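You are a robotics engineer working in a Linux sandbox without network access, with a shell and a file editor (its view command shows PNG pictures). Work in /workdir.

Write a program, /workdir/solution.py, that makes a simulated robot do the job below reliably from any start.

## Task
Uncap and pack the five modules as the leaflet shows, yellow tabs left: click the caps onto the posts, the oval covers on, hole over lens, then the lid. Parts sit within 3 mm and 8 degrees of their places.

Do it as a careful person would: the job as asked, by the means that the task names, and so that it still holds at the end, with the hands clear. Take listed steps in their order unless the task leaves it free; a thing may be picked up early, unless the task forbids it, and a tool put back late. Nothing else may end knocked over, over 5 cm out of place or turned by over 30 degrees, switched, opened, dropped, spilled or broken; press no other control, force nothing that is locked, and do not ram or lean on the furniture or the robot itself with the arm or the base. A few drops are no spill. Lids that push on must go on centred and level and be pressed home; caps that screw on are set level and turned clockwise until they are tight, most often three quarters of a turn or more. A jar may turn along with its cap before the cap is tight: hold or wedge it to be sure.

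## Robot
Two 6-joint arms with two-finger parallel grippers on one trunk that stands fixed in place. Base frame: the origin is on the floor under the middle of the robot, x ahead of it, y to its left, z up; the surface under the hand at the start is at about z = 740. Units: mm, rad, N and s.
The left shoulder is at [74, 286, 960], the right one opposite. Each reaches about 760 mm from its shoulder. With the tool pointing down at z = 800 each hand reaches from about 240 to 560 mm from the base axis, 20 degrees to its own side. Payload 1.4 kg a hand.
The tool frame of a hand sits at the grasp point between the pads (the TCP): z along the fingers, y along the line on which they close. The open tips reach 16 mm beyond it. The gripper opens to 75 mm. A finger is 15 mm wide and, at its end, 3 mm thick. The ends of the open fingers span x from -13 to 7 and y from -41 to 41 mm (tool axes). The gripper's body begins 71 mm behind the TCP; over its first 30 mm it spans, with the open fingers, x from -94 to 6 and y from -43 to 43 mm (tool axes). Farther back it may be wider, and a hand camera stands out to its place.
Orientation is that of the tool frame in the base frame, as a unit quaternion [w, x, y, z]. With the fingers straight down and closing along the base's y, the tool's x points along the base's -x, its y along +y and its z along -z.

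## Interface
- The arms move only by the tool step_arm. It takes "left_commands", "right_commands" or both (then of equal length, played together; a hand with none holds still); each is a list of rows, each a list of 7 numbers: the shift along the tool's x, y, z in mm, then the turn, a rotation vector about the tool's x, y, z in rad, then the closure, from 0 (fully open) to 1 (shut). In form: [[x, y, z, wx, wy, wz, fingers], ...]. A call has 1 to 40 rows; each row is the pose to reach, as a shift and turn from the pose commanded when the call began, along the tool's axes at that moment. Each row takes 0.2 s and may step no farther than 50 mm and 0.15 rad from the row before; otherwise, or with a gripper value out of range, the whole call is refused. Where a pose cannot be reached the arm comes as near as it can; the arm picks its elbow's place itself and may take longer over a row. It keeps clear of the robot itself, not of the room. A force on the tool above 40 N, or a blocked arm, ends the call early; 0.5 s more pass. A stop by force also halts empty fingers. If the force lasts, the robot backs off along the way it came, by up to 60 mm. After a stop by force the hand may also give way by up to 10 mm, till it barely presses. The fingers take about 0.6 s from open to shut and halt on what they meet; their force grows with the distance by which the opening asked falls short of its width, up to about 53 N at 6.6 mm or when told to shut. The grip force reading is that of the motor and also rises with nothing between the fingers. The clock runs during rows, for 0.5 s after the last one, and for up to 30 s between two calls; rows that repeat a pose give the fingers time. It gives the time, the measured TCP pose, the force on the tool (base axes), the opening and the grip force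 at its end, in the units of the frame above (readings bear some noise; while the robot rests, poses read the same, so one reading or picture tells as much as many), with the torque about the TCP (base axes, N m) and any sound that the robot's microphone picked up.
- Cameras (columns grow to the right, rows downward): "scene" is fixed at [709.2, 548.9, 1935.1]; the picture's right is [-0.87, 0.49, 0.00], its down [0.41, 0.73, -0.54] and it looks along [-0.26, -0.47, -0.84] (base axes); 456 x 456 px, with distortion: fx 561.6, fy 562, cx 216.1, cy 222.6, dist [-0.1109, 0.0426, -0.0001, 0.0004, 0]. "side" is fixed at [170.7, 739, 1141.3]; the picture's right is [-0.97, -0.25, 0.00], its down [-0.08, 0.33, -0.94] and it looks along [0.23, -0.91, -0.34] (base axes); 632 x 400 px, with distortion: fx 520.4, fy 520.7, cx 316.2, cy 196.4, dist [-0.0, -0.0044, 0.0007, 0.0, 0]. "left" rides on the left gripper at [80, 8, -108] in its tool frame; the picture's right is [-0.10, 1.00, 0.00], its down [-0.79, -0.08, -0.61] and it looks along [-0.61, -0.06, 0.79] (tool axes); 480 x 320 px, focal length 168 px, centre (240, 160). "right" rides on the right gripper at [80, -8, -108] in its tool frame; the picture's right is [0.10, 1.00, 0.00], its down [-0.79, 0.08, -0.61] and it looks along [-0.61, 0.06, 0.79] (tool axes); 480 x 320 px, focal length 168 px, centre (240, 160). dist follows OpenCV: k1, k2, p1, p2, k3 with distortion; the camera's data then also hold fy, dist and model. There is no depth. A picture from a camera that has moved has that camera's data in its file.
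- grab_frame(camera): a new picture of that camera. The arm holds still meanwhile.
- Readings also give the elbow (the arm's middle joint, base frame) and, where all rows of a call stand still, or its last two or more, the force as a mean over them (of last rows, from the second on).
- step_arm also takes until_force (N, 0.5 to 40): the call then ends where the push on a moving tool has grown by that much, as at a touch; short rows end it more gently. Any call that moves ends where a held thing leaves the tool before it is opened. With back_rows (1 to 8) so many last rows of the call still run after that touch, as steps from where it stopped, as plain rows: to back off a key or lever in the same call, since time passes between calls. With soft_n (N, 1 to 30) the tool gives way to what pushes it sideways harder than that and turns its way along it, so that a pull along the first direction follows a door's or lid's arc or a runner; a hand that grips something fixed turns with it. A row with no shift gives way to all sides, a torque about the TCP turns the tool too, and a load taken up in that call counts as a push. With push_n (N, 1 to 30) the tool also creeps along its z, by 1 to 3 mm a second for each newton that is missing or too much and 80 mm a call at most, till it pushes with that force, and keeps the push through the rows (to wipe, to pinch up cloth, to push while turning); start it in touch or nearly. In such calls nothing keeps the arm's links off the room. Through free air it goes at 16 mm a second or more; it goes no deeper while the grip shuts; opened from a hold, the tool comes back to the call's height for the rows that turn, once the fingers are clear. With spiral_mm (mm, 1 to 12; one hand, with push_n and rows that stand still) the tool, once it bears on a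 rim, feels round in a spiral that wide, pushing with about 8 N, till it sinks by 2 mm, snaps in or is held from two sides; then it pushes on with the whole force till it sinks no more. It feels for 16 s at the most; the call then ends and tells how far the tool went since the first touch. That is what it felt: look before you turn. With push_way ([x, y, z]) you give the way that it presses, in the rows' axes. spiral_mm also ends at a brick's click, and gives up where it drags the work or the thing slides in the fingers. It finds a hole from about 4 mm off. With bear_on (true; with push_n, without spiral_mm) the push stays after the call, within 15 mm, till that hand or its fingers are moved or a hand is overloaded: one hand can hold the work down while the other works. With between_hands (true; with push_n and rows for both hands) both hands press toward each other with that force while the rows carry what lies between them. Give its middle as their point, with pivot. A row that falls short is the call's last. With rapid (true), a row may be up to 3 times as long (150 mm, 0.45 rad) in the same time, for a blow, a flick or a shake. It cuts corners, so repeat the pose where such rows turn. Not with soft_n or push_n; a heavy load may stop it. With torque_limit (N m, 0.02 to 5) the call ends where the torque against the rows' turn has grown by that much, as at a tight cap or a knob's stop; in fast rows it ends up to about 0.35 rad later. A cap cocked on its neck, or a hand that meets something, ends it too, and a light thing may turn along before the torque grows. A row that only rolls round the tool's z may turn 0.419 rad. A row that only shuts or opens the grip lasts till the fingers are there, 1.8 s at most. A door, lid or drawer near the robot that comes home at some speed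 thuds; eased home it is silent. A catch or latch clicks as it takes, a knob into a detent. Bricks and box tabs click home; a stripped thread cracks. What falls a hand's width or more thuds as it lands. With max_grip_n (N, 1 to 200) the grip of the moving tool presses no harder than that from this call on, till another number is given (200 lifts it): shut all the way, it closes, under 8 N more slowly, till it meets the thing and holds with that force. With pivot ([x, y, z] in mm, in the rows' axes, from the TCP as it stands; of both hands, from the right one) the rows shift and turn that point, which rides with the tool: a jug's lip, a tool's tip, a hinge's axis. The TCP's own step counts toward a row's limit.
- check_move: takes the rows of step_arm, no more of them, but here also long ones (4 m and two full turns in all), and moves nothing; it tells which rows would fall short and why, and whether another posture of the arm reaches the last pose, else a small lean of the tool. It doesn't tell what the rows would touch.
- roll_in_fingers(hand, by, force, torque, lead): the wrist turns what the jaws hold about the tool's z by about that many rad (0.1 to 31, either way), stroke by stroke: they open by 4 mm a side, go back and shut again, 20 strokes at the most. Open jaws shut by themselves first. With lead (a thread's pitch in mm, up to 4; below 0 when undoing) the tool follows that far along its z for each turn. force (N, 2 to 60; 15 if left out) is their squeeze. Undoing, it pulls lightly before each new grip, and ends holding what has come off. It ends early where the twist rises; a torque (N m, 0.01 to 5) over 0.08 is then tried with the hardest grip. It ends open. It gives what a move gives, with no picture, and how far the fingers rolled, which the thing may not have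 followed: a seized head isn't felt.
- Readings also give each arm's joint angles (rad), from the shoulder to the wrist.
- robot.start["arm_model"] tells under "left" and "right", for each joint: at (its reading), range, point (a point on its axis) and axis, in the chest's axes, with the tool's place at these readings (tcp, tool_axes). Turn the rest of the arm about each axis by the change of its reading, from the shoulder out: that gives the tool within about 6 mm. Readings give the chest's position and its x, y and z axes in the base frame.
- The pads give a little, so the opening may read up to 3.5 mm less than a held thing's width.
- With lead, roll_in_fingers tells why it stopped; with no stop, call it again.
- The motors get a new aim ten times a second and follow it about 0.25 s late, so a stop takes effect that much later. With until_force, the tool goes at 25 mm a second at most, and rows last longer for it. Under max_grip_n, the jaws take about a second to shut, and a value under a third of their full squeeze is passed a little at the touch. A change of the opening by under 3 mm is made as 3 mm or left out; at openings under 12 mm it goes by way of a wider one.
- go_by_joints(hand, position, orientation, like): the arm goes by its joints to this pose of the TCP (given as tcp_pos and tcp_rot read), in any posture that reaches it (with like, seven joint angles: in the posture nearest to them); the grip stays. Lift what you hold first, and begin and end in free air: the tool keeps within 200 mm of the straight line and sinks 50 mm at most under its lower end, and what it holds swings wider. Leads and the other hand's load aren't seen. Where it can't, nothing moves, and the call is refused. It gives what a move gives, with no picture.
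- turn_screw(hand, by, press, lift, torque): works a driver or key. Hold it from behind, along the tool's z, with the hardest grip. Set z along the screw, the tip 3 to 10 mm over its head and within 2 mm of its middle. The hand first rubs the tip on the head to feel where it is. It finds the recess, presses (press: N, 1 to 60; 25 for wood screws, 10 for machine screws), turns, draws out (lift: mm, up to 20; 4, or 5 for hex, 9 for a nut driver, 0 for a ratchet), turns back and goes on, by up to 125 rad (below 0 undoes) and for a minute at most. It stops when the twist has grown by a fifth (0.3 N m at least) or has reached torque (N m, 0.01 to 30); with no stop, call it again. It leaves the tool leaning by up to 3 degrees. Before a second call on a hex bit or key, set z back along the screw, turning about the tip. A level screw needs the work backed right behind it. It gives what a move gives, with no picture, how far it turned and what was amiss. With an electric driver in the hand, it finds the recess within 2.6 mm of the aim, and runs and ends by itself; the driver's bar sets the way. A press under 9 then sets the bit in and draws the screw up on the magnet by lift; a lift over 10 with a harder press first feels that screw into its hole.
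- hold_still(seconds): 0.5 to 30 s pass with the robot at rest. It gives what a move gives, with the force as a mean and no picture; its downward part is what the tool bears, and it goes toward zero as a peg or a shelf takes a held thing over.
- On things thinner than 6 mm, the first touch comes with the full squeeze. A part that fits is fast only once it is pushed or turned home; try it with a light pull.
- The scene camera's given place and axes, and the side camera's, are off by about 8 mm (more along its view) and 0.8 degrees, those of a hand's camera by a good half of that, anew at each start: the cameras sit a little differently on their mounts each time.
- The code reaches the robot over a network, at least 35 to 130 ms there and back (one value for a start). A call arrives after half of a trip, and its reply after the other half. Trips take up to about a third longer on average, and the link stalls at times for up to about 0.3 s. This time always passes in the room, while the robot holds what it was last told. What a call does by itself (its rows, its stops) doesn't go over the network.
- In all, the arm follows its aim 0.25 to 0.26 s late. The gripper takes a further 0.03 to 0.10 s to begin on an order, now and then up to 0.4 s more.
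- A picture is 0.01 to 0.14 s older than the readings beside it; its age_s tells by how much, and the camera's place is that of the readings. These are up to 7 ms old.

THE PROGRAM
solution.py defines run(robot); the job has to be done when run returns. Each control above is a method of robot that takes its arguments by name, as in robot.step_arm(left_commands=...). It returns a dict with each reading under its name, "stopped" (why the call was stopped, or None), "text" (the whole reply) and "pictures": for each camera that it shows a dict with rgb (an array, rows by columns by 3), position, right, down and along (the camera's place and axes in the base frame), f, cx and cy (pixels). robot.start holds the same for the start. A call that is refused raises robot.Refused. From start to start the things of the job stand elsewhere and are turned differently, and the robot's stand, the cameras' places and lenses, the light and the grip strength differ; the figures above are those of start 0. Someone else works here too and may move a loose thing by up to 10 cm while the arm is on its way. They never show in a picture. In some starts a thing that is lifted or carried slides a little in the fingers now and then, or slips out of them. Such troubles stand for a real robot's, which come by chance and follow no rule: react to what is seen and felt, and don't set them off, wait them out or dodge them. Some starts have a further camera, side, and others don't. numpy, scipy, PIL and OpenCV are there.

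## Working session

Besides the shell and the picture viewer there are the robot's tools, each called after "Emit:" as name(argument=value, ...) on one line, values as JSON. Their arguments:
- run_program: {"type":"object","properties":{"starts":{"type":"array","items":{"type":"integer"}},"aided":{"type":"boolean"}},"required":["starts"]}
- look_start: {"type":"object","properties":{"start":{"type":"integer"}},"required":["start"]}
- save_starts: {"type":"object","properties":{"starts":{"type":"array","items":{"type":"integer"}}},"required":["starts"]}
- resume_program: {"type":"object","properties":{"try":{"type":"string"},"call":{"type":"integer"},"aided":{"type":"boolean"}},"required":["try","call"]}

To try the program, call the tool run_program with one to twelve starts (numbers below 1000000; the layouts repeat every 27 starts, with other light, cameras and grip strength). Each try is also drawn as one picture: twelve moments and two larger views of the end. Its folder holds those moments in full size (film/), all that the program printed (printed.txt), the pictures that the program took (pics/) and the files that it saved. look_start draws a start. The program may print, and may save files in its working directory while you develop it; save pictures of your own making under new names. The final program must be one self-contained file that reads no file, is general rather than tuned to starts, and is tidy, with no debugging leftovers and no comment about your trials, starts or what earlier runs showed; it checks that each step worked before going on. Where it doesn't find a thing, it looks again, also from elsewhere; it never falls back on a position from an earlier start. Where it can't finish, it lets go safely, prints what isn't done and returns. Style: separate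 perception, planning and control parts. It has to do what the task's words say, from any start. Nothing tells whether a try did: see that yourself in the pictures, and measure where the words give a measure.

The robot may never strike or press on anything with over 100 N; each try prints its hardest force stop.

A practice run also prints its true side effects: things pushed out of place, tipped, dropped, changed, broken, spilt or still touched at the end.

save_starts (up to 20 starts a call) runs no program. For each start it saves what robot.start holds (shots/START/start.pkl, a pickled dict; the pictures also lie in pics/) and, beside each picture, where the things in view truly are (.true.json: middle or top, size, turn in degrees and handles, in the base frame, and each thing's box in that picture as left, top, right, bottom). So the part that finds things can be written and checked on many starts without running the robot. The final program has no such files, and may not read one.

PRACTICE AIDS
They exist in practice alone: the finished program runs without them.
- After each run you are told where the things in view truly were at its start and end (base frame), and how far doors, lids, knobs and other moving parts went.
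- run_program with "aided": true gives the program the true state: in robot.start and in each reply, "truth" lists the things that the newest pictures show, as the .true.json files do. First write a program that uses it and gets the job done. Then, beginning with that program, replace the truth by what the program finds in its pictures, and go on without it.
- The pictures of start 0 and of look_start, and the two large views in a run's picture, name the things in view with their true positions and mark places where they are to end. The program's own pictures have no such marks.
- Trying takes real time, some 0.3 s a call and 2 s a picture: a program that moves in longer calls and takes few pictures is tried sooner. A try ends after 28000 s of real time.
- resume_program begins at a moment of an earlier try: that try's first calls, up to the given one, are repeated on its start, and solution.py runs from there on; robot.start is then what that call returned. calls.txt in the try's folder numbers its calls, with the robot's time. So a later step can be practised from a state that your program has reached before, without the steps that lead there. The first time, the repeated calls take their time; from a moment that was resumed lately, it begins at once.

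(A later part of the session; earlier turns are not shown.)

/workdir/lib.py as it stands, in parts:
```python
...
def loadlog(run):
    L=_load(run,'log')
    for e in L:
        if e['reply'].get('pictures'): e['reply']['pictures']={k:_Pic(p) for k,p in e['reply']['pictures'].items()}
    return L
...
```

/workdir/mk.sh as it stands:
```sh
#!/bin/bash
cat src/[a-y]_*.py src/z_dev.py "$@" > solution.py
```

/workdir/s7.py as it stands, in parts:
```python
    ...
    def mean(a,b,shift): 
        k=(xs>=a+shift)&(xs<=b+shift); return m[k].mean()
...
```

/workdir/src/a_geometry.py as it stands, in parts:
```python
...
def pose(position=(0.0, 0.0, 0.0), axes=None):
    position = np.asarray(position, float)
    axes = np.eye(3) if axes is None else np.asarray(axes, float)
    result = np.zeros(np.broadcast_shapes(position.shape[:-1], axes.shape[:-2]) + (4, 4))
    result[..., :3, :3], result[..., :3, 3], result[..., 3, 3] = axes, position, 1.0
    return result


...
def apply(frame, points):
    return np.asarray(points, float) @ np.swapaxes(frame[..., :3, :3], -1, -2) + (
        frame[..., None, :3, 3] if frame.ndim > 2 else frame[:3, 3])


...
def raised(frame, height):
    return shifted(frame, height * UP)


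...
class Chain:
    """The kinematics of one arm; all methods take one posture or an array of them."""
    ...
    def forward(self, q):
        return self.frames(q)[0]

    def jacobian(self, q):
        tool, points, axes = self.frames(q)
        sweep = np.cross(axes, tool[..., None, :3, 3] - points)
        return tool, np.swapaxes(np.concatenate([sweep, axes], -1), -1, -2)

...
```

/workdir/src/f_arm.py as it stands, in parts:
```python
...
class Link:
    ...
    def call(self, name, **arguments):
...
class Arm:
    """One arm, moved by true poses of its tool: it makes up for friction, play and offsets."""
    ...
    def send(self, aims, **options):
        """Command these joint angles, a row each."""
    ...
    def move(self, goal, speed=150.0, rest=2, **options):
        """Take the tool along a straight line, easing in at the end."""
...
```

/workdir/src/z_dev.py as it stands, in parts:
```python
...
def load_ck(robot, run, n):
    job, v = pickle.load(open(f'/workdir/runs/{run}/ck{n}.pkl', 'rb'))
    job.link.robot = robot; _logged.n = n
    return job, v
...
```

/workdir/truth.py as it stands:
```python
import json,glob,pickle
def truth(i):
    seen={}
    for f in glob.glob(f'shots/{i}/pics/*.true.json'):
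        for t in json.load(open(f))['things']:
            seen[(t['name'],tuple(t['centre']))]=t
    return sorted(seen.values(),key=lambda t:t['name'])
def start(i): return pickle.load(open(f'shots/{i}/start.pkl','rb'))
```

```bash
cd /workdir && cat > t7.py <<'EOF'
from lib import *
import sys
L={e['n']:e for e in loadlog(sys.argv[1])}; side=sys.argv[2]
for n in range(int(sys.argv[3]),int(sys.argv[4])):
    e=L[n]; r=e['reply']
    if e['name']=='grab_frame':
        p=r['pictures'][side]; pr=L[n-1]['reply']; w,x,y,z=pr[side+'_tcp_rot']
        T=pose(pr[side+'_tcp_pos'],Rotation.from_quat([x,y,z,w]).as_matrix())
        print(n,'cam moved',np.array(p['position'])-apply(T,[80,-8 if side=='right' else 8,-108]), sorted(r.keys()) if n<908 else '')
    else:
        print(n,r['time_s'],np.array(r[side+'_joint angles'])[[0,1,3,4,5,6]],r[side+'_joint angles'][2],np.array(e['args'][side+'_commands'][-1][:6])*[1,1,1,1e3,1e3,1e3], r[side+'_force'])
EOF
python t7.py 049_start549 right 905 935; sed -n '/^class Link/,/^class Calib/p' src/f_arm.py | head -50
```

```text
905 1432.5 [0.75 1.16 0.77 1.19 1.54 0.72] 0.0 [ 6.47 -6.4   6.98 21.8  24.56  1.4 ] [4.2, 4.5, -0.3]
906 1433.5 [0.76 1.15 0.76 1.18 1.54 0.72] 0.0 [ -4.8    6.42  -5.99 -19.19 -21.43  -3.63] [-2.0, -1.5, -1.2]
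907 cam moved [ 0.42  1.02 -0.32] ['pictures', 'stopped', 'taken', 'text', 'truth']
908 1434.6 [0.75 1.15 0.78 1.19 1.54 0.72] 0.0 [ 6.17 -5.54  6.37 19.82 22.4   0.36] [0.3, 1.0, -1.4]
909 1435.6 [0.75 1.15 0.76 1.18 1.54 0.72] 0.0 [ -5.47   5.    -6.04 -18.15 -20.5   -0.55] [-1.5, -0.6, -1.8]
910 1436.6 [0.75 1.15 0.79 1.19 1.54 0.72] 0.0 [ 5.43 -4.96  5.68 17.63 19.91  0.54] [2.8, 2.2, -0.2]
911 1437.6 [0.75 1.15 0.78 1.19 1.54 0.72] 0.0 [ -5.25   4.81  -5.8  -17.43 -19.69  -0.53] [-1.0, -0.7, -1.3]
912 1438.5 [0.75 1.15 0.76 1.18 1.54 0.72] 0.0 [-1.46  1.34 -1.58 -4.81 -5.43 -0.15] [-2.2, -1.5, -1.1]
913 1439.5 [0.76 1.15 0.78 1.19 1.54 0.72] 0.0 [ 14.58   0.14   7.83  23.46  28.18 -19.67] [5.8, 4.4, -0.4]
914 cam moved [ 0.82  0.83 -0.68] 
915 1441.3 [0.75 1.15 0.78 1.16 1.54 0.71] 0.0 [-24.42   2.87  -8.75 -49.43 -67.17  -2.22] [-1.5, -0.9, -1.4]
916 1442.5 [0.75 1.16 0.78 1.16 1.54 0.71] 0.0 [ 18.94 -13.88  41.09  64.42  76.69   2.45] [-5.3, -4.7, 4.4]
917 cam moved [ 0.5   0.9  -0.73] 
918 1444.7 [0.75 1.15 0.76 1.18 1.54 0.71] 0.0 [ -5.46   5.72 -48.29 -36.69 -42.58  -0.87] [0.0, -1.6, -2.7]
919 cam moved [ 0.7   0.8  -0.33] 
920 1445.8 [0.76 1.16 0.76 1.19 1.54 0.71] 0.0 [ 12.87   1.62  11.57  20.07  25.46 -19.51] [4.4, 5.2, 0.3]
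921 1446.8 [0.76 1.16 0.76 1.19 1.54 0.71] 0.0 [ 0.3   0.62  1.34 -0.95  2.25 -0.57] [5.8, 4.0, -0.5]
922 1447.8 [0.75 1.15 0.77 1.18 1.54 0.71] 0.0 [-8.   -8.39 -0.12  0.44 -1.03 23.73] [-2.9, -1.7, -1.5]
923 1448.8 [0.76 1.15 0.73 1.19 1.54 0.71] 0.0 [  2.61  13.1   -5.81 -18.32 -19.56 -23.89] [-1.8, -2.7, -0.9]
924 1449.7 [0.76 1.16 0.75 1.19 1.54 0.71] 0.0 [ 5.54 -4.49  5.48 16.63 19.62 -0.07] [3.9, 3.5, -0.6]
925 1450.7 [0.76 1.17 0.75 1.19 1.54 0.71] 0.0 [  1.12 -15.89  28.29  40.53  47.29  23.92] [0.2, -0.5, 0.4]
926 cam moved [ 0.57  0.92 -0.34] 
927 1451.9 [0.76 1.17 0.75 1.19 1.54 0.71] 0.0 [ -6.27   8.11 -33.54 -44.73 -52.59  -4.35] [1.2, 1.9, 0.5]
928 1452.9 [0.76 1.16 0.75 1.19 1.54 0.71] 0.0 [-1.6   1.46 -4.3  -7.08 -8.34 -0.2 ] [2.5, 2.4, -1.8]
929 1453.9 [0.75 1.15 0.75 1.19 1.54 0.71] 0.0 [-0.95  0.89 -3.4  -4.86 -5.72 -0.14] [5.1, 5.9, -1.0]
930 1454.9 [0.76 1.18 0.76 1.19 1.54 0.71] 0.0 [ 12.55 -11.61  39.86  57.37  67.53   1.61] [-4.7, -2.1, 0.3]
931 1456.2 [0.76 1.16 0.75 1.19 1.54 0.71] 0.0 [ -7.49  20.4  -42.71 -69.71 -81.04 -21.93] [1.2, 1.4, -2.6]
932 1457.1 [0.76 1.16 0.75 1.19 1.54 0.71] 0.0 [ 7.26 -5.91 10.02 23.71 28.   -0.11] [2.1, 2.3, -1.1]
933 cam moved [ 0.74  0.35 -0.18] 
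934 1458.3 [0.75 1.17 0.74 1.19 1.54 0.71] 0.0 [-7.34 -9.75 22.62 18.34 20.23 24.58] [-6.6, -5.9, -0.1]
class Link:
    """The calls to the robot, with the newest readings."""

    def __init__(self, robot):
        self.robot, self.reading, self.arms = robot, robot.start, []
        self.clicks = 0

    def call(self, name, **arguments):
        try:
            reply = getattr(self.robot, name)(**arguments)
        except self.robot.Refused as refusal:
            raise Trouble(f"the robot refused {name}: {refusal}") from None
        self.clicks += any(sound in str(reply.get("heard")) for sound in ("snap", "click", "pop"))
        if "left_tcp_pos" in reply:
            self.reading = reply
            for arm in self.arms:
                arm.read(reply)
        return reply

    def picture(self, camera):
        return self.call("grab_frame", camera=camera)["pictures"][camera]


class Arm:
    """One arm, moved by true poses of its tool: it makes up for friction, play and offsets."""

    OPEN = 75.0
    MIDDLE = np.array([0.0, 0.45, 1.6, 1.09, np.pi / 2, 0.0])
    STIFFNESS = np.array([80e3, 80e3, 80e3, 10e3, 10e3, 10e3])      # N mm per rad
    LAG = {1: np.array([7, 23, 13, 22, 17, 10]) * 1e-3, -1: np.array([7, 28, 18, 22, 17, 14]) * 1e-3}   # by sense of turning
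    BLOCKED = 0.135                                                 # the lead at which the robot takes a joint to be blocked
    SCATTER = np.array([1.5, 2, 2, 5, 4, 4]) * 1e-3                 # by how much a joint misses its mark

    def __init__(self, link, side, calibration):
        self.link, self.side, self.calibration = link, side, calibration
        self.chain = Chain(link.reading, side)
        self.q, self.slack = self.chain.home.copy(), np.zeros(6)
        self.lag = dict(self.LAG)
        self.closure, self.mount = 0.0, None
        self.load, self.load_pose = None, None
        self.read(link.reading)
        self.aim_q = self.q.copy()
        link.arms.append(self)

    # ---- where the arm is

    def read(self, reply):
        w, x, y, z = reply[self.side + "_tcp_rot"]
        self.read_pose = pose(reply[self.side + "_tcp_pos"], Rotation.from_quat([x, y, z, w]).as_matrix())
        q = np.array(reply[self.side + "_joint angles"])[Chain.JOINTS]
```

```bash
cd /workdir && cat > e23.py <<'EOF'
def run(robot):
    job, v = load_ck(robot, '049_start549', 915)
    arm = job.right; rng = np.random.default_rng(0)
    job.move(arm, raised(arm.tool, 25))
    home = arm.q.copy(); out = []
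    def nudge(change, mode):
        direction = np.sign(change)
        before, ahead = arm.q, arm.aim_q - arm.q
        lead = arm.lead(before, direction, ahead)
        goal = before + change + lead; a0 = arm.aim_q
        if mode == 0: aims = [goal] * 2
        if mode == 1: aims = [goal] * 5
        if mode == 2: aims = [a0 + (goal - a0) * s for s in (0.4, 0.7, 0.9, 1, 1)]
        if mode == 3: aims = [a0 + (goal - a0) * s for s in (0.2, 0.4, 0.6, 0.75, 0.87, 0.95, 1, 1)]
        arm.send(aims)
        out.append((mode, change.copy(), arm.q - before, goal - a0, arm.aim_q - arm.q))
    for k in range(128):
        change = np.zeros(6)
        for j in (0, 2):
            if j == 2 or k % 2:
                change[j] = np.sign(rng.normal() - (arm.q - home)[j] / 0.02) * rng.uniform(0.002, 0.008) * (1 if j == 2 else 0.5)
        nudge(change, (k // 8) % 4)
    pickle.dump(out, open('out.pkl', 'wb'))
    for m in range(4):
        e = np.array([(o[2] - o[1]) * np.sign(o[1][2]) for o in out if o[0] == m]) * 1e3
        print(m, 'J3 err mean %.1f sd %.1f' % (e[:, 2].mean(), e[:, 2].std()), 'sd all', e.std(0))
EOF
./mk.sh e23.py
```

```text
(no output)
```

Emit:
resume_program(try="049_start549", call=915, aided=true)

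```text
start 549: the program ran to its end; ended at 1646 s after 131 calls; force stops 0; side effects: none; picture: runs/050_start549/film.png
truly, at the start (base frame, mm): blister strip middle [293.0, -50.0, 746.0], turned -15.0 degrees; sample module middle [413.0, 482.0, 758.0], turned -41.0 degrees; sample module middle [433.0, 379.0, 758.0], turned -136.0 degrees; sample module middle [365.0, 416.0, 758.0], turned 34.0 degrees; sample module middle [294.0, 452.0, 758.0], turned -96.0 degrees; sample module middle [315.0, 347.0, 758.0], turned 84.0 degrees; round transport cap middle [413.0, 482.0, 765.0], turned -41.0 degrees; oval face cover middle [563.0, -24.0, 745.0], turned -170.0 degrees; round transport cap middle [433.0, 379.0, 765.0], turned -136.0 degrees; oval face cover middle [430.0, -189.0, 753.0], turned -169.0 degrees; round transport cap middle [365.0, 416.0, 765.0], turned 34.0 degrees; oval face cover middle [477.0, -186.0, 753.0], turned 24.0 degrees; round transport cap middle [294.0, 452.0, 765.0], turned -96.0 degrees; oval face cover middle [601.0, -191.0, 745.0], turned -158.0 degrees; round transport cap middle [315.0, 347.0, 765.0], turned 84.0 degrees; oval face cover middle [652.0, -233.0, 745.0], turned -56.0 degrees
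truly, at the end (base frame, mm): blister strip middle [394.0, 79.0, 756.0], turned -90.0 degrees; sample module middle [393.0, 80.0, 761.0], turned -90.0 degrees; sample module middle [393.0, 45.0, 761.0], turned -93.0 degrees; sample module middle [394.0, 11.0, 761.0], turned -90.0 degrees; sample module middle [393.0, 147.0, 761.0], turned -90.0 degrees; sample module middle [395.0, 112.0, 761.0], turned -90.0 degrees; round transport cap middle [470.0, 35.0, 767.0], turned 179.0 degrees; oval face cover middle [563.0, -24.0, 745.0], turned -170.0 degrees; round transport cap middle [470.0, -10.0, 767.0], turned 89.0 degrees; oval face cover middle [430.0, -189.0, 753.0], turned -169.0 degrees; round transport cap middle [470.0, 80.0, 767.0], turned 80.0 degrees; oval face cover middle [434.0, 21.0, 755.0], turned 70.0 degrees; round transport cap middle [470.0, 125.0, 768.0], turned 162.0 degrees; oval face cover middle [601.0, -191.0, 745.0], turned -158.0 degrees; round transport cap middle [470.0, 170.0, 767.0], turned 30.0 degrees; oval face cover middle [652.0, -233.0, 745.0], turned -56.0 degrees
0 J3 err mean 2.8 sd 10.7 sd all [ 2.22  2.95 10.72  2.21  0.64  0.85]
1 J3 err mean -1.5 sd 8.1 sd all [1.88 3.1  8.1  2.3  0.58 0.68]
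2 J3 err mean 6.8 sd 10.8 sd all [ 1.88  2.91 10.82  2.7   1.05  0.54]
3 J3 err mean 12.0 sd 8.4 sd all [1.73 2.52 8.38 1.74 1.17 0.1 ]
```

```bash
cd /workdir && python -c "
import pickle,numpy as np
np.set_printoptions(precision=1,suppress=True,linewidth=150)
o=pickle.load(open('runs/050_start549/out.pkl','rb'))
for m,ch,dq,da,lead in o[:64]: print(m,'want %5.1f %5.1f'%(ch[0]*1e3,ch[2]*1e3),'daim %5.1f %5.1f'%(da[0]*1e3,da[2]*1e3),'dq',dq[:4]*1e3,'lead',lead[:4]*1e3)
"
```

```text
0 want   0.0   3.6 daim   0.0  28.4 dq [0.3 5.6 1.6 7.7] lead [ -6.  -29.4   8.8   7.7]
0 want   1.0  -7.5 daim  14.7 -33.8 dq [  5.5  -9.5 -35.8  -0.5] lead [  3.2 -14.2  10.9   8.2]
0 want   0.0   6.4 daim   0.0   2.3 dq [ 0.   3.3 -7.3  3.1] lead [  3.2 -17.5  20.5   5.1]
0 want  -3.8   2.0 daim -15.8 -11.7 dq [-6.1 -4.1 11.  -1.9] lead [ -6.6 -13.4  -2.2   7. ]
0 want   0.0  -2.2 daim   0.4 -17.5 dq [-0.7 -0.4 -4.2 -1.1] lead [ -5.5 -13.  -15.5   8.1]
0 want  -1.5   5.2 daim  -4.9  27.5 dq [-2.4  1.6 -2.8  1.6] lead [ -7.9 -14.6  14.8   6.4]
0 want   0.0   4.5 daim   1.7  -3.5 dq [ 0.2 -3.1  3.4 -0. ] lead [ -6.4 -11.4   7.9   6.4]
0 want   1.4   5.9 daim  15.4   4.8 dq [ 5.9  3.6 -8.1  2.7] lead [  3.1 -15.1  20.8   3.7]
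1 want   0.0   4.3 daim   0.0  -9.7 dq [  0.3  -0.1 -11.6   5.6] lead [  2.9 -15.   22.7  -1.9]
1 want  -3.9   5.9 daim -15.6 -10.0 dq [-6.6 -7.7  1.6 -5. ] lead [-6.1 -7.3 11.1  3.1]
1 want   0.0   4.3 daim   0.0   0.0 dq [-0.4  0.5 -1.5  0.4] lead [-5.7 -7.8 12.6  2.7]
1 want   3.2   3.9 daim  16.5  -1.9 dq [ 6.2  3.3 -7.1  1.5] lead [  4.6 -11.2  17.8   1.2]
1 want   0.0   7.3 daim   0.0  -3.7 dq [ 0.  -2.8 -2.7  1.3] lead [ 4.6 -8.4 16.8 -0.2]
1 want   2.1   3.9 daim   5.1  -6.1 dq [ 0.9 -0.3 -0.2 -0.1] lead [ 8.9 -8.1 11.  -0. ]
1 want   0.0   4.0 daim  -3.5  -0.1 dq [ 0.1 -0.1 -0.1 -0.1] lead [ 5.2 -8.  10.9  0.1]
1 want   3.7   5.7 daim   6.1   1.6 dq [0.6 7.5 8.3 6. ] lead [ 10.7 -15.5   4.2  -6. ]
2 want   0.0   7.0 daim  -5.4   9.6 dq [ 0.5  0.9 10.2  0.7] lead [  4.9 -16.4   3.6  -6.6]
2 want   1.7   2.4 daim   4.5   5.5 dq [ 2.9 -1.4 12.3 -0.9] lead [  6.5 -14.9  -3.2  -5.7]
2 want   0.0   2.9 daim  -1.1  12.9 dq [-0.1  1.4 30.  -5.6] lead [  5.5 -16.4 -20.3  -0.1]
2 want   3.4  -2.3 daim   5.6   0.5 dq [  2.    0.6 -12.4   3. ] lead [  9.  -17.   -7.4  -3.2]
2 want   0.0   3.2 daim  -3.7  17.4 dq [-0.   2.7 26.3  2.6] lead [  5.4 -19.8 -16.3  -5.8]
2 want   2.7  -6.0 daim   5.0  -7.2 dq [  0.7  -1.7 -15.4  -1.4] lead [  9.6 -18.1  -8.1  -4.4]
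2 want   0.0   7.7 daim  -4.3  22.5 dq [0.9 5.4 8.4 4.6] lead [  4.4 -23.5   6.1  -8.9]
2 want   1.3  -7.6 daim   4.5 -31.1 dq [ -0.4  -5.6 -12.   -5.3] lead [  9.3 -17.9 -13.   -3.6]
3 want   0.0   7.7 daim  -4.0  27.5 dq [ 1.   2.  16.7  1.7] lead [  4.3 -19.8  -2.2  -5.3]
3 want   4.0  -4.8 daim   7.3 -20.0 dq [  3.6  -3.4 -12.2  -2. ] lead [  8.  -16.4 -10.1  -3.4]
3 want   0.0   5.0 daim  -2.7  21.8 dq [-0.4  4.  31.2 -1.1] lead [  5.7 -20.4 -19.4  -2.3]
3 want  -3.4  -6.4 daim -17.9  -4.5 dq [-5.9 -1.  -4.2 -0.9] lead [ -6.3 -19.4 -19.7  -1.3]
3 want   0.0  -7.6 daim   0.1  -5.3 dq [ -0.8  -3.  -24.6  -2.3] lead [ -5.4 -16.3  -0.5   1. ]
3 want   3.2  -7.8 daim  16.2 -24.8 dq [  5.9  -3.6 -27.7  -1.9] lead [  4.9 -12.7   2.4   2.9]
3 want   0.0   7.2 daim   0.0  11.5 dq [ 0.8  2.5 29.2  2.9] lead [  4.2 -15.3 -15.3  -0. ]
3 want  -3.9   7.8 daim -16.9  29.9 dq [-7.   1.6  6.4  3.5] lead [ -5.8 -16.8   8.2  -3.6]
0 want   0.0  -6.9 daim   0.0 -32.6 dq [ 0.5 -1.4  0.8 -3.3] lead [ -6.2 -15.4 -25.2  -0.3]
0 want  -1.7   7.5 daim  -4.3  39.6 dq [-3.9  3.4  3.6  3.2] lead [ -6.6 -18.8  10.7  -3.5]
0 want   0.0  -5.2 daim   0.4 -33.4 dq [ 0.2 -3.5  5.1 -3.5] lead [ -6.4 -15.3 -27.8  -0. ]
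0 want   3.8  -6.4 daim  17.8   4.0 dq [  6.3  -1.  -12.2   0.4] lead [  5.1 -14.3 -11.7  -0.4]
0 want   0.0  -2.2 daim   0.0  -8.0 dq [ -0.3   0.2 -21.   -0.2] lead [  5.4 -14.5   1.4  -0.2]
0 want  -1.0   5.1 daim -15.3  10.5 dq [-6.  -2.2 20.7 -0.3] lead [ -3.8 -12.3  -8.8   0.1]
0 want   0.0   2.4 daim   0.0  18.0 dq [-0.2  4.  11.5  3.3] lead [ -3.7 -16.3  -2.3  -3.2]
0 want   1.2   4.6 daim  12.5  13.7 dq [5.3 3.3 0.4 2.3] lead [  3.5 -19.6  11.   -5.5]
1 want   0.0   5.4 daim   0.0   1.2 dq [0.1 0.2 5.5 0.5] lead [  3.4 -19.9   6.7  -6. ]
1 want  -1.7  -3.4 daim -14.0 -27.5 dq [-5.7 -4.6  2.  -4.3] lead [ -4.9 -15.3 -22.8  -1.7]
1 want   0.0  -5.5 daim   0.0  -0.2 dq [-0.1 -0.9  1.3 -0.3] lead [ -4.7 -14.4 -24.3  -1.4]
1 want  -3.4  -3.7 daim  -7.5   3.1 dq [-3.4 -0.5 -0.   0.3] lead [ -8.8 -13.9 -21.2  -1.7]
1 want   0.0  -6.9 daim   2.7  -3.2 dq [ -0.2  -2.3 -16.6  -1.3] lead [ -6.  -11.6  -7.8  -0.4]
1 want  -3.9   5.3 daim  -6.7  19.9 dq [-6.   5.4 15.5  3.7] lead [ -6.7 -17.   -3.4  -4.1]
1 want   0.0  -7.1 daim   0.5 -21.2 dq [-0.4 -4.3  1.  -3.1] lead [ -5.8 -12.8 -25.6  -1. ]
1 want   2.2  -2.3 daim  15.6   5.9 dq [ 6.3  3.9 -8.4  2.9] lead [  3.6 -16.7 -11.3  -3.9]
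2 want   0.0  -4.5 daim   0.0 -10.6 dq [  0.1  -1.9 -10.2  -2.4] lead [  3.5 -14.7 -11.7  -1.5]
2 want  -1.0  -2.5 daim -13.4  -8.2 dq [-5.2 -5.2 -4.3 -3.3] lead [ -4.6  -9.5 -15.6   1.7]
2 want   0.0  -3.6 daim   0.0  -5.5 dq [ -0.7  -0.8 -35.7   0.9] lead [-3.9 -8.7 14.6  0.8]
2 want  -3.8   7.2 daim  -8.8  -0.6 dq [-3.2 -2.5  4.9 -1.1] lead [-9.4 -6.1  9.1  2. ]
2 want   0.0   4.3 daim   3.2   2.0 dq [0.1 3.7 3.6 2. ] lead [-6.3 -9.9  7.5 -0.1]
2 want  -2.5   6.7 daim  -5.0   6.0 dq [-1.   3.3 26.   3.8] lead [-10.3 -13.1 -12.5  -3.8]
2 want   0.0  -3.6 daim   4.2  -8.6 dq [  0.   -8.7 -17.4  -7. ] lead [-6.2 -4.4 -3.7  3.2]
2 want   3.6   4.1 daim  17.5  14.6 dq [ 6.3  8.2 31.3  5.3] lead [  4.9 -12.6 -20.4  -2.1]
3 want   0.0   3.9 daim   0.0  31.1 dq [ 0.5  4.5 17.6  4.1] lead [  4.4 -17.2  -6.9  -6.2]
3 want   3.6  -6.0 daim   6.9 -16.5 dq [ 4.5 -4.1 -4.4 -2.1] lead [  6.8 -13.1 -19.1  -4.1]
3 want   0.0  -7.6 daim  -1.5  -5.9 dq [  0.5  -0.6 -28.4  -2.1] lead [  4.9 -12.5   3.3  -2. ]
3 want  -3.6  -2.8 daim -17.3 -23.7 dq [ -6.8  -5.8 -11.   -3.8] lead [-5.6 -6.7 -9.4  1.8]
3 want   0.0   6.3 daim   0.0  22.4 dq [2.3 2.8 3.6 0.4] lead [-0.8  0.5 -1.6  0.3]
3 want   2.2  -5.4 daim  10.6 -21.3 dq [ 3.5 -4.  -8.  -3.4] lead [  6.4   4.5 -14.8   3.6]
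3 want   0.0   3.2 daim  -1.0  24.8 dq [ 1.   5.6 11.6  4.7] lead [ 4.4 -1.1 -1.6 -1.1]
3 want   2.6  -7.9 daim   5.8 -23.7 dq [  2.   -5.1 -20.9  -4.9] lead [ 8.2  3.9 -4.4  3.8]
```

```bash
cd /workdir && cat > t8.py <<'EOF'
from lib import *
import sys
L=loadlog(sys.argv[1]); side='right'
ch=Chain(start(9),side)
out=[]
for e,nx in zip(L[:-1],L[1:]):
    r=e['reply']
    if side+'_force' not in r: continue
    q=e['arms'][side]['q']; aim=nx['arms'][side]['aim']
    tool,J=ch.jacobian(q)
    W=np.r_[r[side+'_force'],1e3*np.array(r[side+'_wrist_torque'])]
    lead=-(J.T@W)/Arm.STIFFNESS
    out.append(np.r_[(aim-q),lead]*1e3)
out=np.array(out)
np.set_printoptions(precision=1)
for o in out[3:40]: print(o[:4],o[6:10],(o[6:]-o[:6])[:4])
d=out[3:,6:]-out[3:,:6]; print(d.mean(0),d.std(0)); print(np.corrcoef(d.T).round(1))
for j in range(6): print(j,np.polyfit(out[3:,j],out[3:,6+j],1))
EOF
python t8.py 050_start549
```

```text
[  3.2 -17.5  20.5   5.1] [  0.4   7.1  12.6 101.8] [-2.8 24.5 -7.9 96.7]
[ -6.6 -13.4  -2.2   7. ] [ -3.2 -10.8 -13.1 -82.2] [  3.4   2.6 -10.9 -89.2]
[ -5.5 -13.  -15.5   8.1] [ -7.9 -10.8 -10.5 -54.3] [ -2.4   2.3   4.9 -62.4]
[ -7.9 -14.6  14.8   6.4] [-5.5  3.8  6.2 50. ] [ 2.4 18.3 -8.6 43.6]
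[ -6.4 -11.4   7.9   6.4] [  -8.   -10.9  -18.8 -144.1] [  -1.6    0.5  -26.7 -150.5]
[  3.1 -15.1  20.8   3.7] [ 2.2 -2.  -1.7 -6.2] [ -1.   13.1 -22.5  -9.9]
[  2.9 -15.   22.7  -1.9] [ 1.9  5.4 11.4 95.9] [ -1.   20.4 -11.3  97.9]
[-6.1 -7.3 11.1  3.1] [  -8.4  -19.2  -21.8 -130.6] [  -2.3  -11.8  -32.8 -133.7]
[-5.7 -7.8 12.6  2.7] [  -4.6  -17.1  -21.2 -136.6] [   1.1   -9.2  -33.8 -139.3]
[  4.6 -11.2  17.8   1.2] [ -1.1  -1.5  -2.7 -20.2] [ -5.7   9.7 -20.5 -21.4]
[ 4.6 -8.4 16.8 -0.2] [ -3.3  -6.2 -10.7 -84.6] [ -7.9   2.2 -27.5 -84.5]
[ 8.9 -8.1 11.  -0. ] [  -1.2  -15.2  -17.5 -107. ] [ -10.    -7.1  -28.5 -107. ]
[ 5.2 -8.  10.9  0.1] [  -1.5  -14.7  -19.1 -128.8] [  -6.7   -6.7  -30.1 -128.9]
[ 10.7 -15.5   4.2  -6. ] [  3.6  10.1  19.1 154.7] [ -7.1  25.6  14.9 160.7]
[  4.9 -16.4   3.6  -6.6] [  9.4  10.8  15.4 107.5] [  4.5  27.2  11.8 114.1]
[  6.5 -14.9  -3.2  -5.7] [  3.7  -1.8  -3.2 -26. ] [ -2.8  13.2  -0.1 -20.3]
[  5.5 -16.4 -20.3  -0.1] [ 6.5 -6.5  0.4 39.9] [ 1.   9.9 20.7 40. ]
[  9.  -17.   -7.4  -3.2] [  5.3  -9.   -8.5 -42.4] [ -3.7   8.   -1.1 -39.2]
[  5.4 -19.8 -16.3  -5.8] [  0.6  -9.8  -6.8 -18.3] [ -4.8   9.9   9.5 -12.5]
[  9.6 -18.1  -8.1  -4.4] [  4.4  -9.9 -10.2 -54.9] [ -5.3   8.2  -2.1 -50.6]
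[  4.4 -23.5   6.1  -8.9] [  2.5  18.   24.5 160.6] [ -1.9  41.5  18.4 169.6]
[  9.3 -17.9 -13.   -3.6] [ 3.5  0.5  4.6 48.4] [-5.8 18.4 17.6 52. ]
[  4.3 -19.8  -2.2  -5.3] [ 5.6 -0.7  1.3 17.1] [ 1.3 19.1  3.5 22.4]
[  8.  -16.4 -10.1  -3.4] [  1.5 -17.8 -17.  -82.7] [ -6.6  -1.4  -6.9 -79.3]
[  5.7 -20.4 -19.4  -2.3] [ 2.  -9.4 -5.3 -3.9] [-3.8 11.  14.1 -1.6]
[ -6.3 -19.4 -19.7  -1.3] [-3.  -2.5  0.1 15. ] [ 3.3 16.9 19.8 16.3]
[ -5.4 -16.3  -0.5   1. ] [-1.3  2.9  5.6 45.8] [ 4.1 19.2  6.1 44.8]
[  4.9 -12.7   2.4   2.9] [ 2.8 -2.5  0.7 23.5] [-2.1 10.3 -1.7 20.6]
[  4.2 -15.3 -15.3  -0. ] [  2.6 -14.1 -13.3 -63.9] [ -1.6   1.1   2.  -63.9]
[ -5.8 -16.8   8.2  -3.6] [-3.7  2.6  4.8 36.9] [ 2.  19.5 -3.4 40.5]
[ -6.2 -15.4 -25.2  -0.3] [-4.6 -6.1 -1.5 17.5] [ 1.6  9.4 23.7 17.8]
[ -6.6 -18.8  10.7  -3.5] [  3.8  11.2  18.6 136.9] [ 10.4  30.    7.8 140.4]
[ -6.4 -15.3 -27.8  -0. ] [-0.  -7.6 -1.6 26.2] [ 6.4  7.7 26.2 26.2]
[  5.1 -14.3 -11.7  -0.4] [  0.9 -12.8 -14.4 -81.7] [ -4.2   1.5  -2.7 -81.3]
[  5.4 -14.5   1.4  -0.2] [  2.6   2.2  12.4 122.9] [ -2.8  16.7  11.  123.1]
[ -3.8 -12.3  -8.8   0.1] [  -4.4  -14.8  -18.5 -113.5] [  -0.6   -2.5   -9.7 -113.6]
[ -3.7 -16.3  -2.3  -3.2] [ -0.7  -8.7  -6.9 -26. ] [  3.    7.7  -4.6 -22.8]
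[ 0.5  4.3  1.2  4.  -3.9  1.4] [ 5.2 13.5 15.1 91.6 10.8 11.5]
[[ 1.   0.2  0.2  0.3  0.  -0.3]
 [ 0.2  1.   0.6  0.9 -0.2 -0.7]
 [ 0.2  0.6  1.   0.7 -0.1 -0.6]
 [ 0.3  0.9  0.7  1.  -0.1 -0.9]
 [ 0.  -0.2 -0.1 -0.1  1.  -0.1]
 [-0.3 -0.7 -0.6 -0.9 -0.1  1. ]]
0 [0.4 0.2]
1 [-0.1 -2.3]
2 [0.3 0. ]
3 [-13.   -6.1]
4 [0.2 0.3]
5 [ 0.5 -0.3]
```

```bash
cd /workdir && cat > e23.py <<'EOF'
def run(robot):
    job, v = load_ck(robot, '049_start549', 915)
    arm = job.right; rng = np.random.default_rng(0)
    job.move(arm, raised(arm.tool, 8))
    home = arm.q.copy(); out = []
    def go(aim, like):
        frame = arm.chain.forward(aim); x, y, z, w = Rotation.from_matrix(frame[:3, :3]).as_quat()
        k = dict(like=[float(a) for a in np.insert(aim, 2, 0.0)]) if like else {}
        job.link.call("go_by_joints", hand=arm.side, position=frame[:3, 3].tolist(), orientation=[w, x, y, z], **k); arm.aim_q = aim
    def nudge(change, mode):
        direction = np.sign(change)
        before, ahead = arm.q, arm.aim_q - arm.q
        lead = arm.lead(before, direction, ahead)
        goal = before + change + lead; a0 = arm.aim_q
        if mode < 2: go(goal, mode)
        if mode == 2: arm.send([goal], rapid=True)
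        if mode == 3: arm.send([goal] * 2)
        out.append((mode, change.copy(), arm.q - before, goal - a0, arm.aim_q - arm.q))
    for k in range(96):
        change = np.zeros(6)
        for j in (0, 2):
            if j == 2 or k % 2:
                change[j] = np.sign(rng.normal() - (arm.q - home)[j] / 0.02) * rng.uniform(0.002, 0.008) * (1 if j == 2 else 0.5)
        nudge(change, (k // 24) % 4)
    pickle.dump(out, open('out.pkl', 'wb'))
    for m in range(4):
        e = np.array([(o[2] - o[1]) * np.sign(o[1][2]) for o in out if o[0] == m]) * 1e3
        print(m, 'J3 err mean %.1f sd %.1f' % (e[:, 2].mean(), e[:, 2].std()), 'sd all', e.std(0))
EOF
./mk.sh e23.py
```

```text
(no output)
```

Emit:
resume_program(try="049_start549", call=915, aided=true)

```text
start 549: the program ran to its end; ended at 1524 s after 97 calls; force stops 0; side effects: strip cover is still touched; picture: runs/051_start549/film.png
truly, at the start (base frame, mm): blister strip middle [293.0, -50.0, 746.0], turned -15.0 degrees; sample module middle [413.0, 482.0, 758.0], turned -41.0 degrees; sample module middle [433.0, 379.0, 758.0], turned -136.0 degrees; sample module middle [365.0, 416.0, 758.0], turned 34.0 degrees; sample module middle [294.0, 452.0, 758.0], turned -96.0 degrees; sample module middle [315.0, 347.0, 758.0], turned 84.0 degrees; round transport cap middle [413.0, 482.0, 765.0], turned -41.0 degrees; oval face cover middle [563.0, -24.0, 745.0], turned -170.0 degrees; round transport cap middle [433.0, 379.0, 765.0], turned -136.0 degrees; oval face cover middle [430.0, -189.0, 753.0], turned -169.0 degrees; round transport cap middle [365.0, 416.0, 765.0], turned 34.0 degrees; oval face cover middle [477.0, -186.0, 753.0], turned 24.0 degrees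; round transport cap middle [294.0, 452.0, 765.0], turned -96.0 degrees; oval face cover middle [601.0, -191.0, 745.0], turned -158.0 degrees; round transport cap middle [315.0, 347.0, 765.0], turned 84.0 degrees; oval face cover middle [652.0, -233.0, 745.0], turned -56.0 degrees
truly, at the end (base frame, mm): blister strip middle [394.0, 79.0, 756.0], turned -90.0 degrees; sample module middle [393.0, 80.0, 761.0], turned -90.0 degrees; sample module middle [393.0, 45.0, 761.0], turned -93.0 degrees; sample module middle [394.0, 11.0, 761.0], turned -90.0 degrees; sample module middle [393.0, 147.0, 761.0], turned -90.0 degrees; sample module middle [395.0, 112.0, 761.0], turned -90.0 degrees; round transport cap middle [470.0, 35.0, 767.0], turned 179.0 degrees; oval face cover middle [563.0, -24.0, 745.0], turned -170.0 degrees; round transport cap middle [470.0, -10.0, 767.0], turned 89.0 degrees; oval face cover middle [430.0, -189.0, 753.0], turned -169.0 degrees; round transport cap middle [470.0, 80.0, 767.0], turned 80.0 degrees; oval face cover middle [401.0, 50.0, 797.0], turned -89.0 degrees; round transport cap middle [470.0, 125.0, 768.0], turned 162.0 degrees; oval face cover middle [601.0, -191.0, 745.0], turned -158.0 degrees; round transport cap middle [470.0, 170.0, 767.0], turned 30.0 degrees; oval face cover middle [652.0, -233.0, 745.0], turned -56.0 degrees
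0 J3 err mean 2.0 sd 7.9 sd all [1.56 2.39 7.93 1.76 0.86 0.8 ]
1 J3 err mean -0.7 sd 6.7 sd all [2.12 2.39 6.72 1.78 1.09 1.3 ]
2 J3 err mean 2.4 sd 10.7 sd all [ 1.83  2.62 10.74  1.84  1.08  0.53]
3 J3 err mean 1.9 sd 9.5 sd all [2.08 2.41 9.55 2.13 0.3  0.07]
```

```bash
cd /workdir && python -c "
import pickle,numpy as np
np.set_printoptions(precision=1,suppress=True,linewidth=150)
o=pickle.load(open('runs/051_start549/out.pkl','rb'))
for m,ch,dq,da,lead in o[12:48]: print(m,'want %5.1f %5.1f'%(ch[0]*1e3,ch[2]*1e3),'daim %5.1f %5.1f'%(da[0]*1e3,da[2]*1e3),'dq',dq[:4]*1e3,'lead',lead[:4]*1e3)
"; sed -n '/^class Chain/,$p' src/a_geometry.py | head -60
```

```text
0 want   0.0   7.3 daim   0.0   0.4 dq [ 0.2 -0.1  2.   0.2] lead [  3.8 -16.9  12.1   5.2]
0 want   2.1   3.9 daim   5.9  -1.4 dq [ 0.5 -0.5  4.3 -0.6] lead [  9.2 -16.4   6.4   5.9]
0 want   0.0   4.0 daim  -3.9   4.4 dq [ 0.1  2.4 11.2  1.9] lead [  5.3 -18.9  -0.3   3.9]
0 want   3.7   5.7 daim   6.0  12.9 dq [ 1.2 -0.8  3.5  1.2] lead [ 10.1 -18.    9.1   2.8]
0 want   0.0   7.0 daim  -4.8   4.7 dq [1.1 2.5 6.5 0.9] lead [  4.3 -20.5   7.3   1.8]
0 want   1.7   2.4 daim   5.1   1.8 dq [ 0.7 -0.1 18.7 -0.3] lead [  8.7 -20.4  -9.6   2.1]
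0 want   0.0  -2.9 daim  -3.3 -10.8 dq [ -0.1  -5.  -19.6  -1.5] lead [  5.4 -15.4  -0.8   3.5]
0 want   3.4  -2.3 daim   5.6 -19.0 dq [  4.2   0.3 -13.2  -0.5] lead [  6.8 -15.7  -6.6   4. ]
0 want   0.0   3.2 daim  -1.4  16.6 dq [ 0.3  1.4 -1.1  1.6] lead [  5.  -17.   11.1   2.5]
0 want   2.7   6.0 daim   5.4   1.7 dq [ 0.7 -0.4  1.3  0.7] lead [  9.7 -16.6  11.5   1.8]
0 want   0.0   7.7 daim  -4.4   2.9 dq [-0.1  1.4  1.7  0. ] lead [  5.5 -18.   12.8   1.7]
0 want   1.3   7.6 daim   3.5   1.6 dq [-0.2  2.  16.   2. ] lead [  9.1 -19.9  -1.7  -0.3]
1 want   0.0   7.7 daim  -3.8  16.2 dq [-0.5  1.2  9.9  1.5] lead [  5.9 -21.1   4.6  -1.8]
1 want   4.0  -4.8 daim   5.8 -26.9 dq [ 3.  -4.2 -1.7 -1.9] lead [  8.7 -16.9 -20.5   0.2]
1 want   0.0  -5.0 daim  -3.3  -2.0 dq [ 0.5 -1.5 -5.1 -1.8] lead [  4.9 -15.4 -17.3   2. ]
1 want  -3.4  -6.4 daim -17.0  -6.6 dq [ -6.3  -0.7 -12.3  -1.9] lead [ -5.9 -14.8 -11.6   3.9]
1 want   0.0  -7.6 daim   0.0 -13.5 dq [-0.3 -2.2 -4.8 -1.6] lead [ -5.7 -12.6 -20.3   5.5]
1 want   3.2   7.8 daim  16.5  34.9 dq [ 6.5  4.4 -6.4  3.9] lead [  4.3 -17.   21.    1.6]
1 want   0.0   7.2 daim   0.0  -7.0 dq [-0.   0.1  1.7 -0.4] lead [  4.4 -17.1  12.2   2. ]
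1 want  -3.9   7.8 daim -17.1   2.4 dq [-6.2 -1.5  7.1 -1.4] lead [ -6.5 -15.6   7.5   3.5]
1 want   0.0   6.9 daim   0.4   6.2 dq [-0.6  2.7  4.2  3.2] lead [ -5.6 -18.2   9.5   0.3]
1 want  -1.7   7.5 daim  -4.9   4.8 dq [-3.  -2.1 12.9 -0.8] lead [ -7.5 -16.1   1.5   1.1]
1 want   0.0  -5.2 daim   1.3 -24.2 dq [-0.6 -2.5  3.4 -1.9] lead [ -5.6 -13.7 -26.1   2.9]
1 want   3.8  -6.4 daim  17.1   2.2 dq [  6.7   3.6 -10.    1.6] lead [  4.8 -17.2 -13.8   1.4]
1 want   0.0  -2.2 daim   0.0  -5.8 dq [-0.2 -3.6  5.  -1.6] lead [  5.  -13.6 -24.6   3. ]
1 want  -1.0  -5.1 daim -14.9   2.1 dq [ -6.1  -0.3 -26.8  -0.8] lead [ -3.8 -13.3   4.2   3.8]
1 want   0.0   2.4 daim   0.0   5.0 dq [-0.2  1.7  5.2  0.5] lead [ -3.6 -15.    4.    3.3]
1 want   1.2   4.6 daim  12.5   7.4 dq [ 5.7  0.6 -0.2  1.3] lead [  3.2 -15.6  11.6   2. ]
1 want   0.0   5.4 daim   0.0   0.6 dq [-0.  -0.5  1.6 -0.1] lead [  3.2 -15.1  10.5   2.2]
1 want  -1.7   3.4 daim -13.8  -0.4 dq [-5.8 -0.1 -0.2 -0.2] lead [ -4.8 -14.9  10.4   2.4]
1 want   0.0  -5.5 daim   0.0 -33.3 dq [ 0.2 -3.6 -1.2 -3.1] lead [ -5.  -11.3 -21.8   5.5]
1 want  -3.4  -3.7 daim  -7.3   0.6 dq [-5.2 -1.9  3.4 -1.9] lead [ -7.1  -9.4 -24.6   7.4]
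1 want   0.0   6.9 daim   0.9  38.3 dq [-1.3  6.8 12.5  5.8] lead [ -4.9 -16.2   1.2   1.6]
1 want   3.9   5.3 daim  16.4  10.9 dq [ 6.1 -0.4  4.9  1.5] lead [  5.5 -15.8   7.2   0.1]
1 want   0.0  -7.1 daim  -0.1 -31.7 dq [ 0.1 -4.3 -8.  -3.8] lead [  5.2 -11.5 -16.5   3.9]
1 want   2.2   2.3 daim   4.6  25.6 dq [1.  4.8 4.8 3.9] lead [  8.9 -16.3   4.2  -0. ]
class Chain:
    """The kinematics of one arm; all methods take one posture or an array of them."""

    JOINTS = [0, 1, 3, 4, 5, 6]
    SHOULDER = (20.0, 40.9)                     # from the foot: outward and up
    UPPER, FORE, KNUCKLE = 264.0, 252.26, 73.9  # lengths of the links
    STRAIGHT = 0.2401                           # the reading of a straight elbow
    WRIST = (-44.05, 0.0, -166.4)               # where the last two axes cross, in the tool frame

    def __init__(self, start, side):
        model = start["arm_model"][side]
        chest = pose(start["chest position"], nearest_rotation(np.transpose(start["chest axes"])))
        self.home = np.array(model["at"])[self.JOINTS]
        self.low, self.high = np.array(model["range"])[self.JOINTS].T
        self.low[2] = self.STRAIGHT + 0.15
        self.points = apply(chest, np.array(model["point"])[self.JOINTS])
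        axes = np.array(model["axis"])[self.JOINTS] @ chest[:3, :3].T
        self.axes = axes / np.linalg.norm(axes, axis=1, keepdims=True)
        self.tool = chest @ pose(model["tcp"], nearest_rotation(np.transpose(model["tool_axes"])))
        self.base = self.points[0]
        self.mirror = 1 if side == "left" else -1

    def frames(self, q):
        """The tool's pose, and the joints' points and axes."""
        turns = rotation((np.asarray(q, float) - self.home)[..., None] * self.axes)
        links = pose(self.points - (turns @ self.points[..., None])[..., 0], turns)
        moved, points, axes = links[..., 0, :, :], [], []
        for j in range(6):
            if j:
                moved = moved @ links[..., j, :, :]
            points.append(moved[..., :3, :3] @ self.points[j] + moved[..., :3, 3])
            axes.append(moved[..., :3, :3] @ self.axes[j])
        return moved @ self.tool, np.stack(points, -2), np.stack(axes, -2)

    def forward(self, q):
        return self.frames(q)[0]

    def jacobian(self, q):
        tool, points, axes = self.frames(q)
        sweep = np.cross(axes, tool[..., None, :3, 3] - points)
        return tool, np.swapaxes(np.concatenate([sweep, axes], -1), -1, -2)

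    def posture(self, goal):
        """Joint angles for the goal in closed form, and by how much the arm is too short."""
        wrist = apply(goal, [self.WRIST])[..., 0, :] - self.base
        azimuth = np.arctan2(wrist[..., 1], wrist[..., 0])
        axes = rotation(-azimuth[..., None] * UP) @ goal[..., :3, :3]
        pitch = np.arctan2(axes[..., 0, 2], axes[..., 2, 2]) % (2 * np.pi)
        sway = np.arcsin(np.clip(axes[..., 1, 2], -1, 1))
        out = np.hypot(wrist[..., 0], wrist[..., 1]) - self.SHOULDER[0] - self.KNUCKLE * np.sin(pitch)
        up = wrist[..., 2] - self.SHOULDER[1] - self.KNUCKLE * np.cos(pitch)
        stretch = np.hypot(out, up)
        bend = np.arccos(np.clip((stretch ** 2 - self.UPPER ** 2 - self.FORE ** 2) / (2 * self.UPPER * self.FORE), -1, 1))
        lift = np.arctan2(out, up) - np.arctan2(self.FORE * np.sin(bend), self.UPPER + self.FORE * np.cos(bend))
        elbow = bend + self.STRAIGHT
        unrolled = rotation((pitch - np.pi)[..., None] * [0, 1, 0]) @ rotation(sway[..., None] * [1, 0, 0]) @ FINGERS_DOWN
        rolled = np.swapaxes(unrolled, -1, -2) @ axes
        roll = np.arctan2(-rolled[..., 1, 0], rolled[..., 0, 0])
        q = np.stack([-self.mirror * azimuth, lift, elbow, pitch - lift - elbow,
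                      np.pi / 2 + self.mirror * sway, self.mirror * roll], -1)
```

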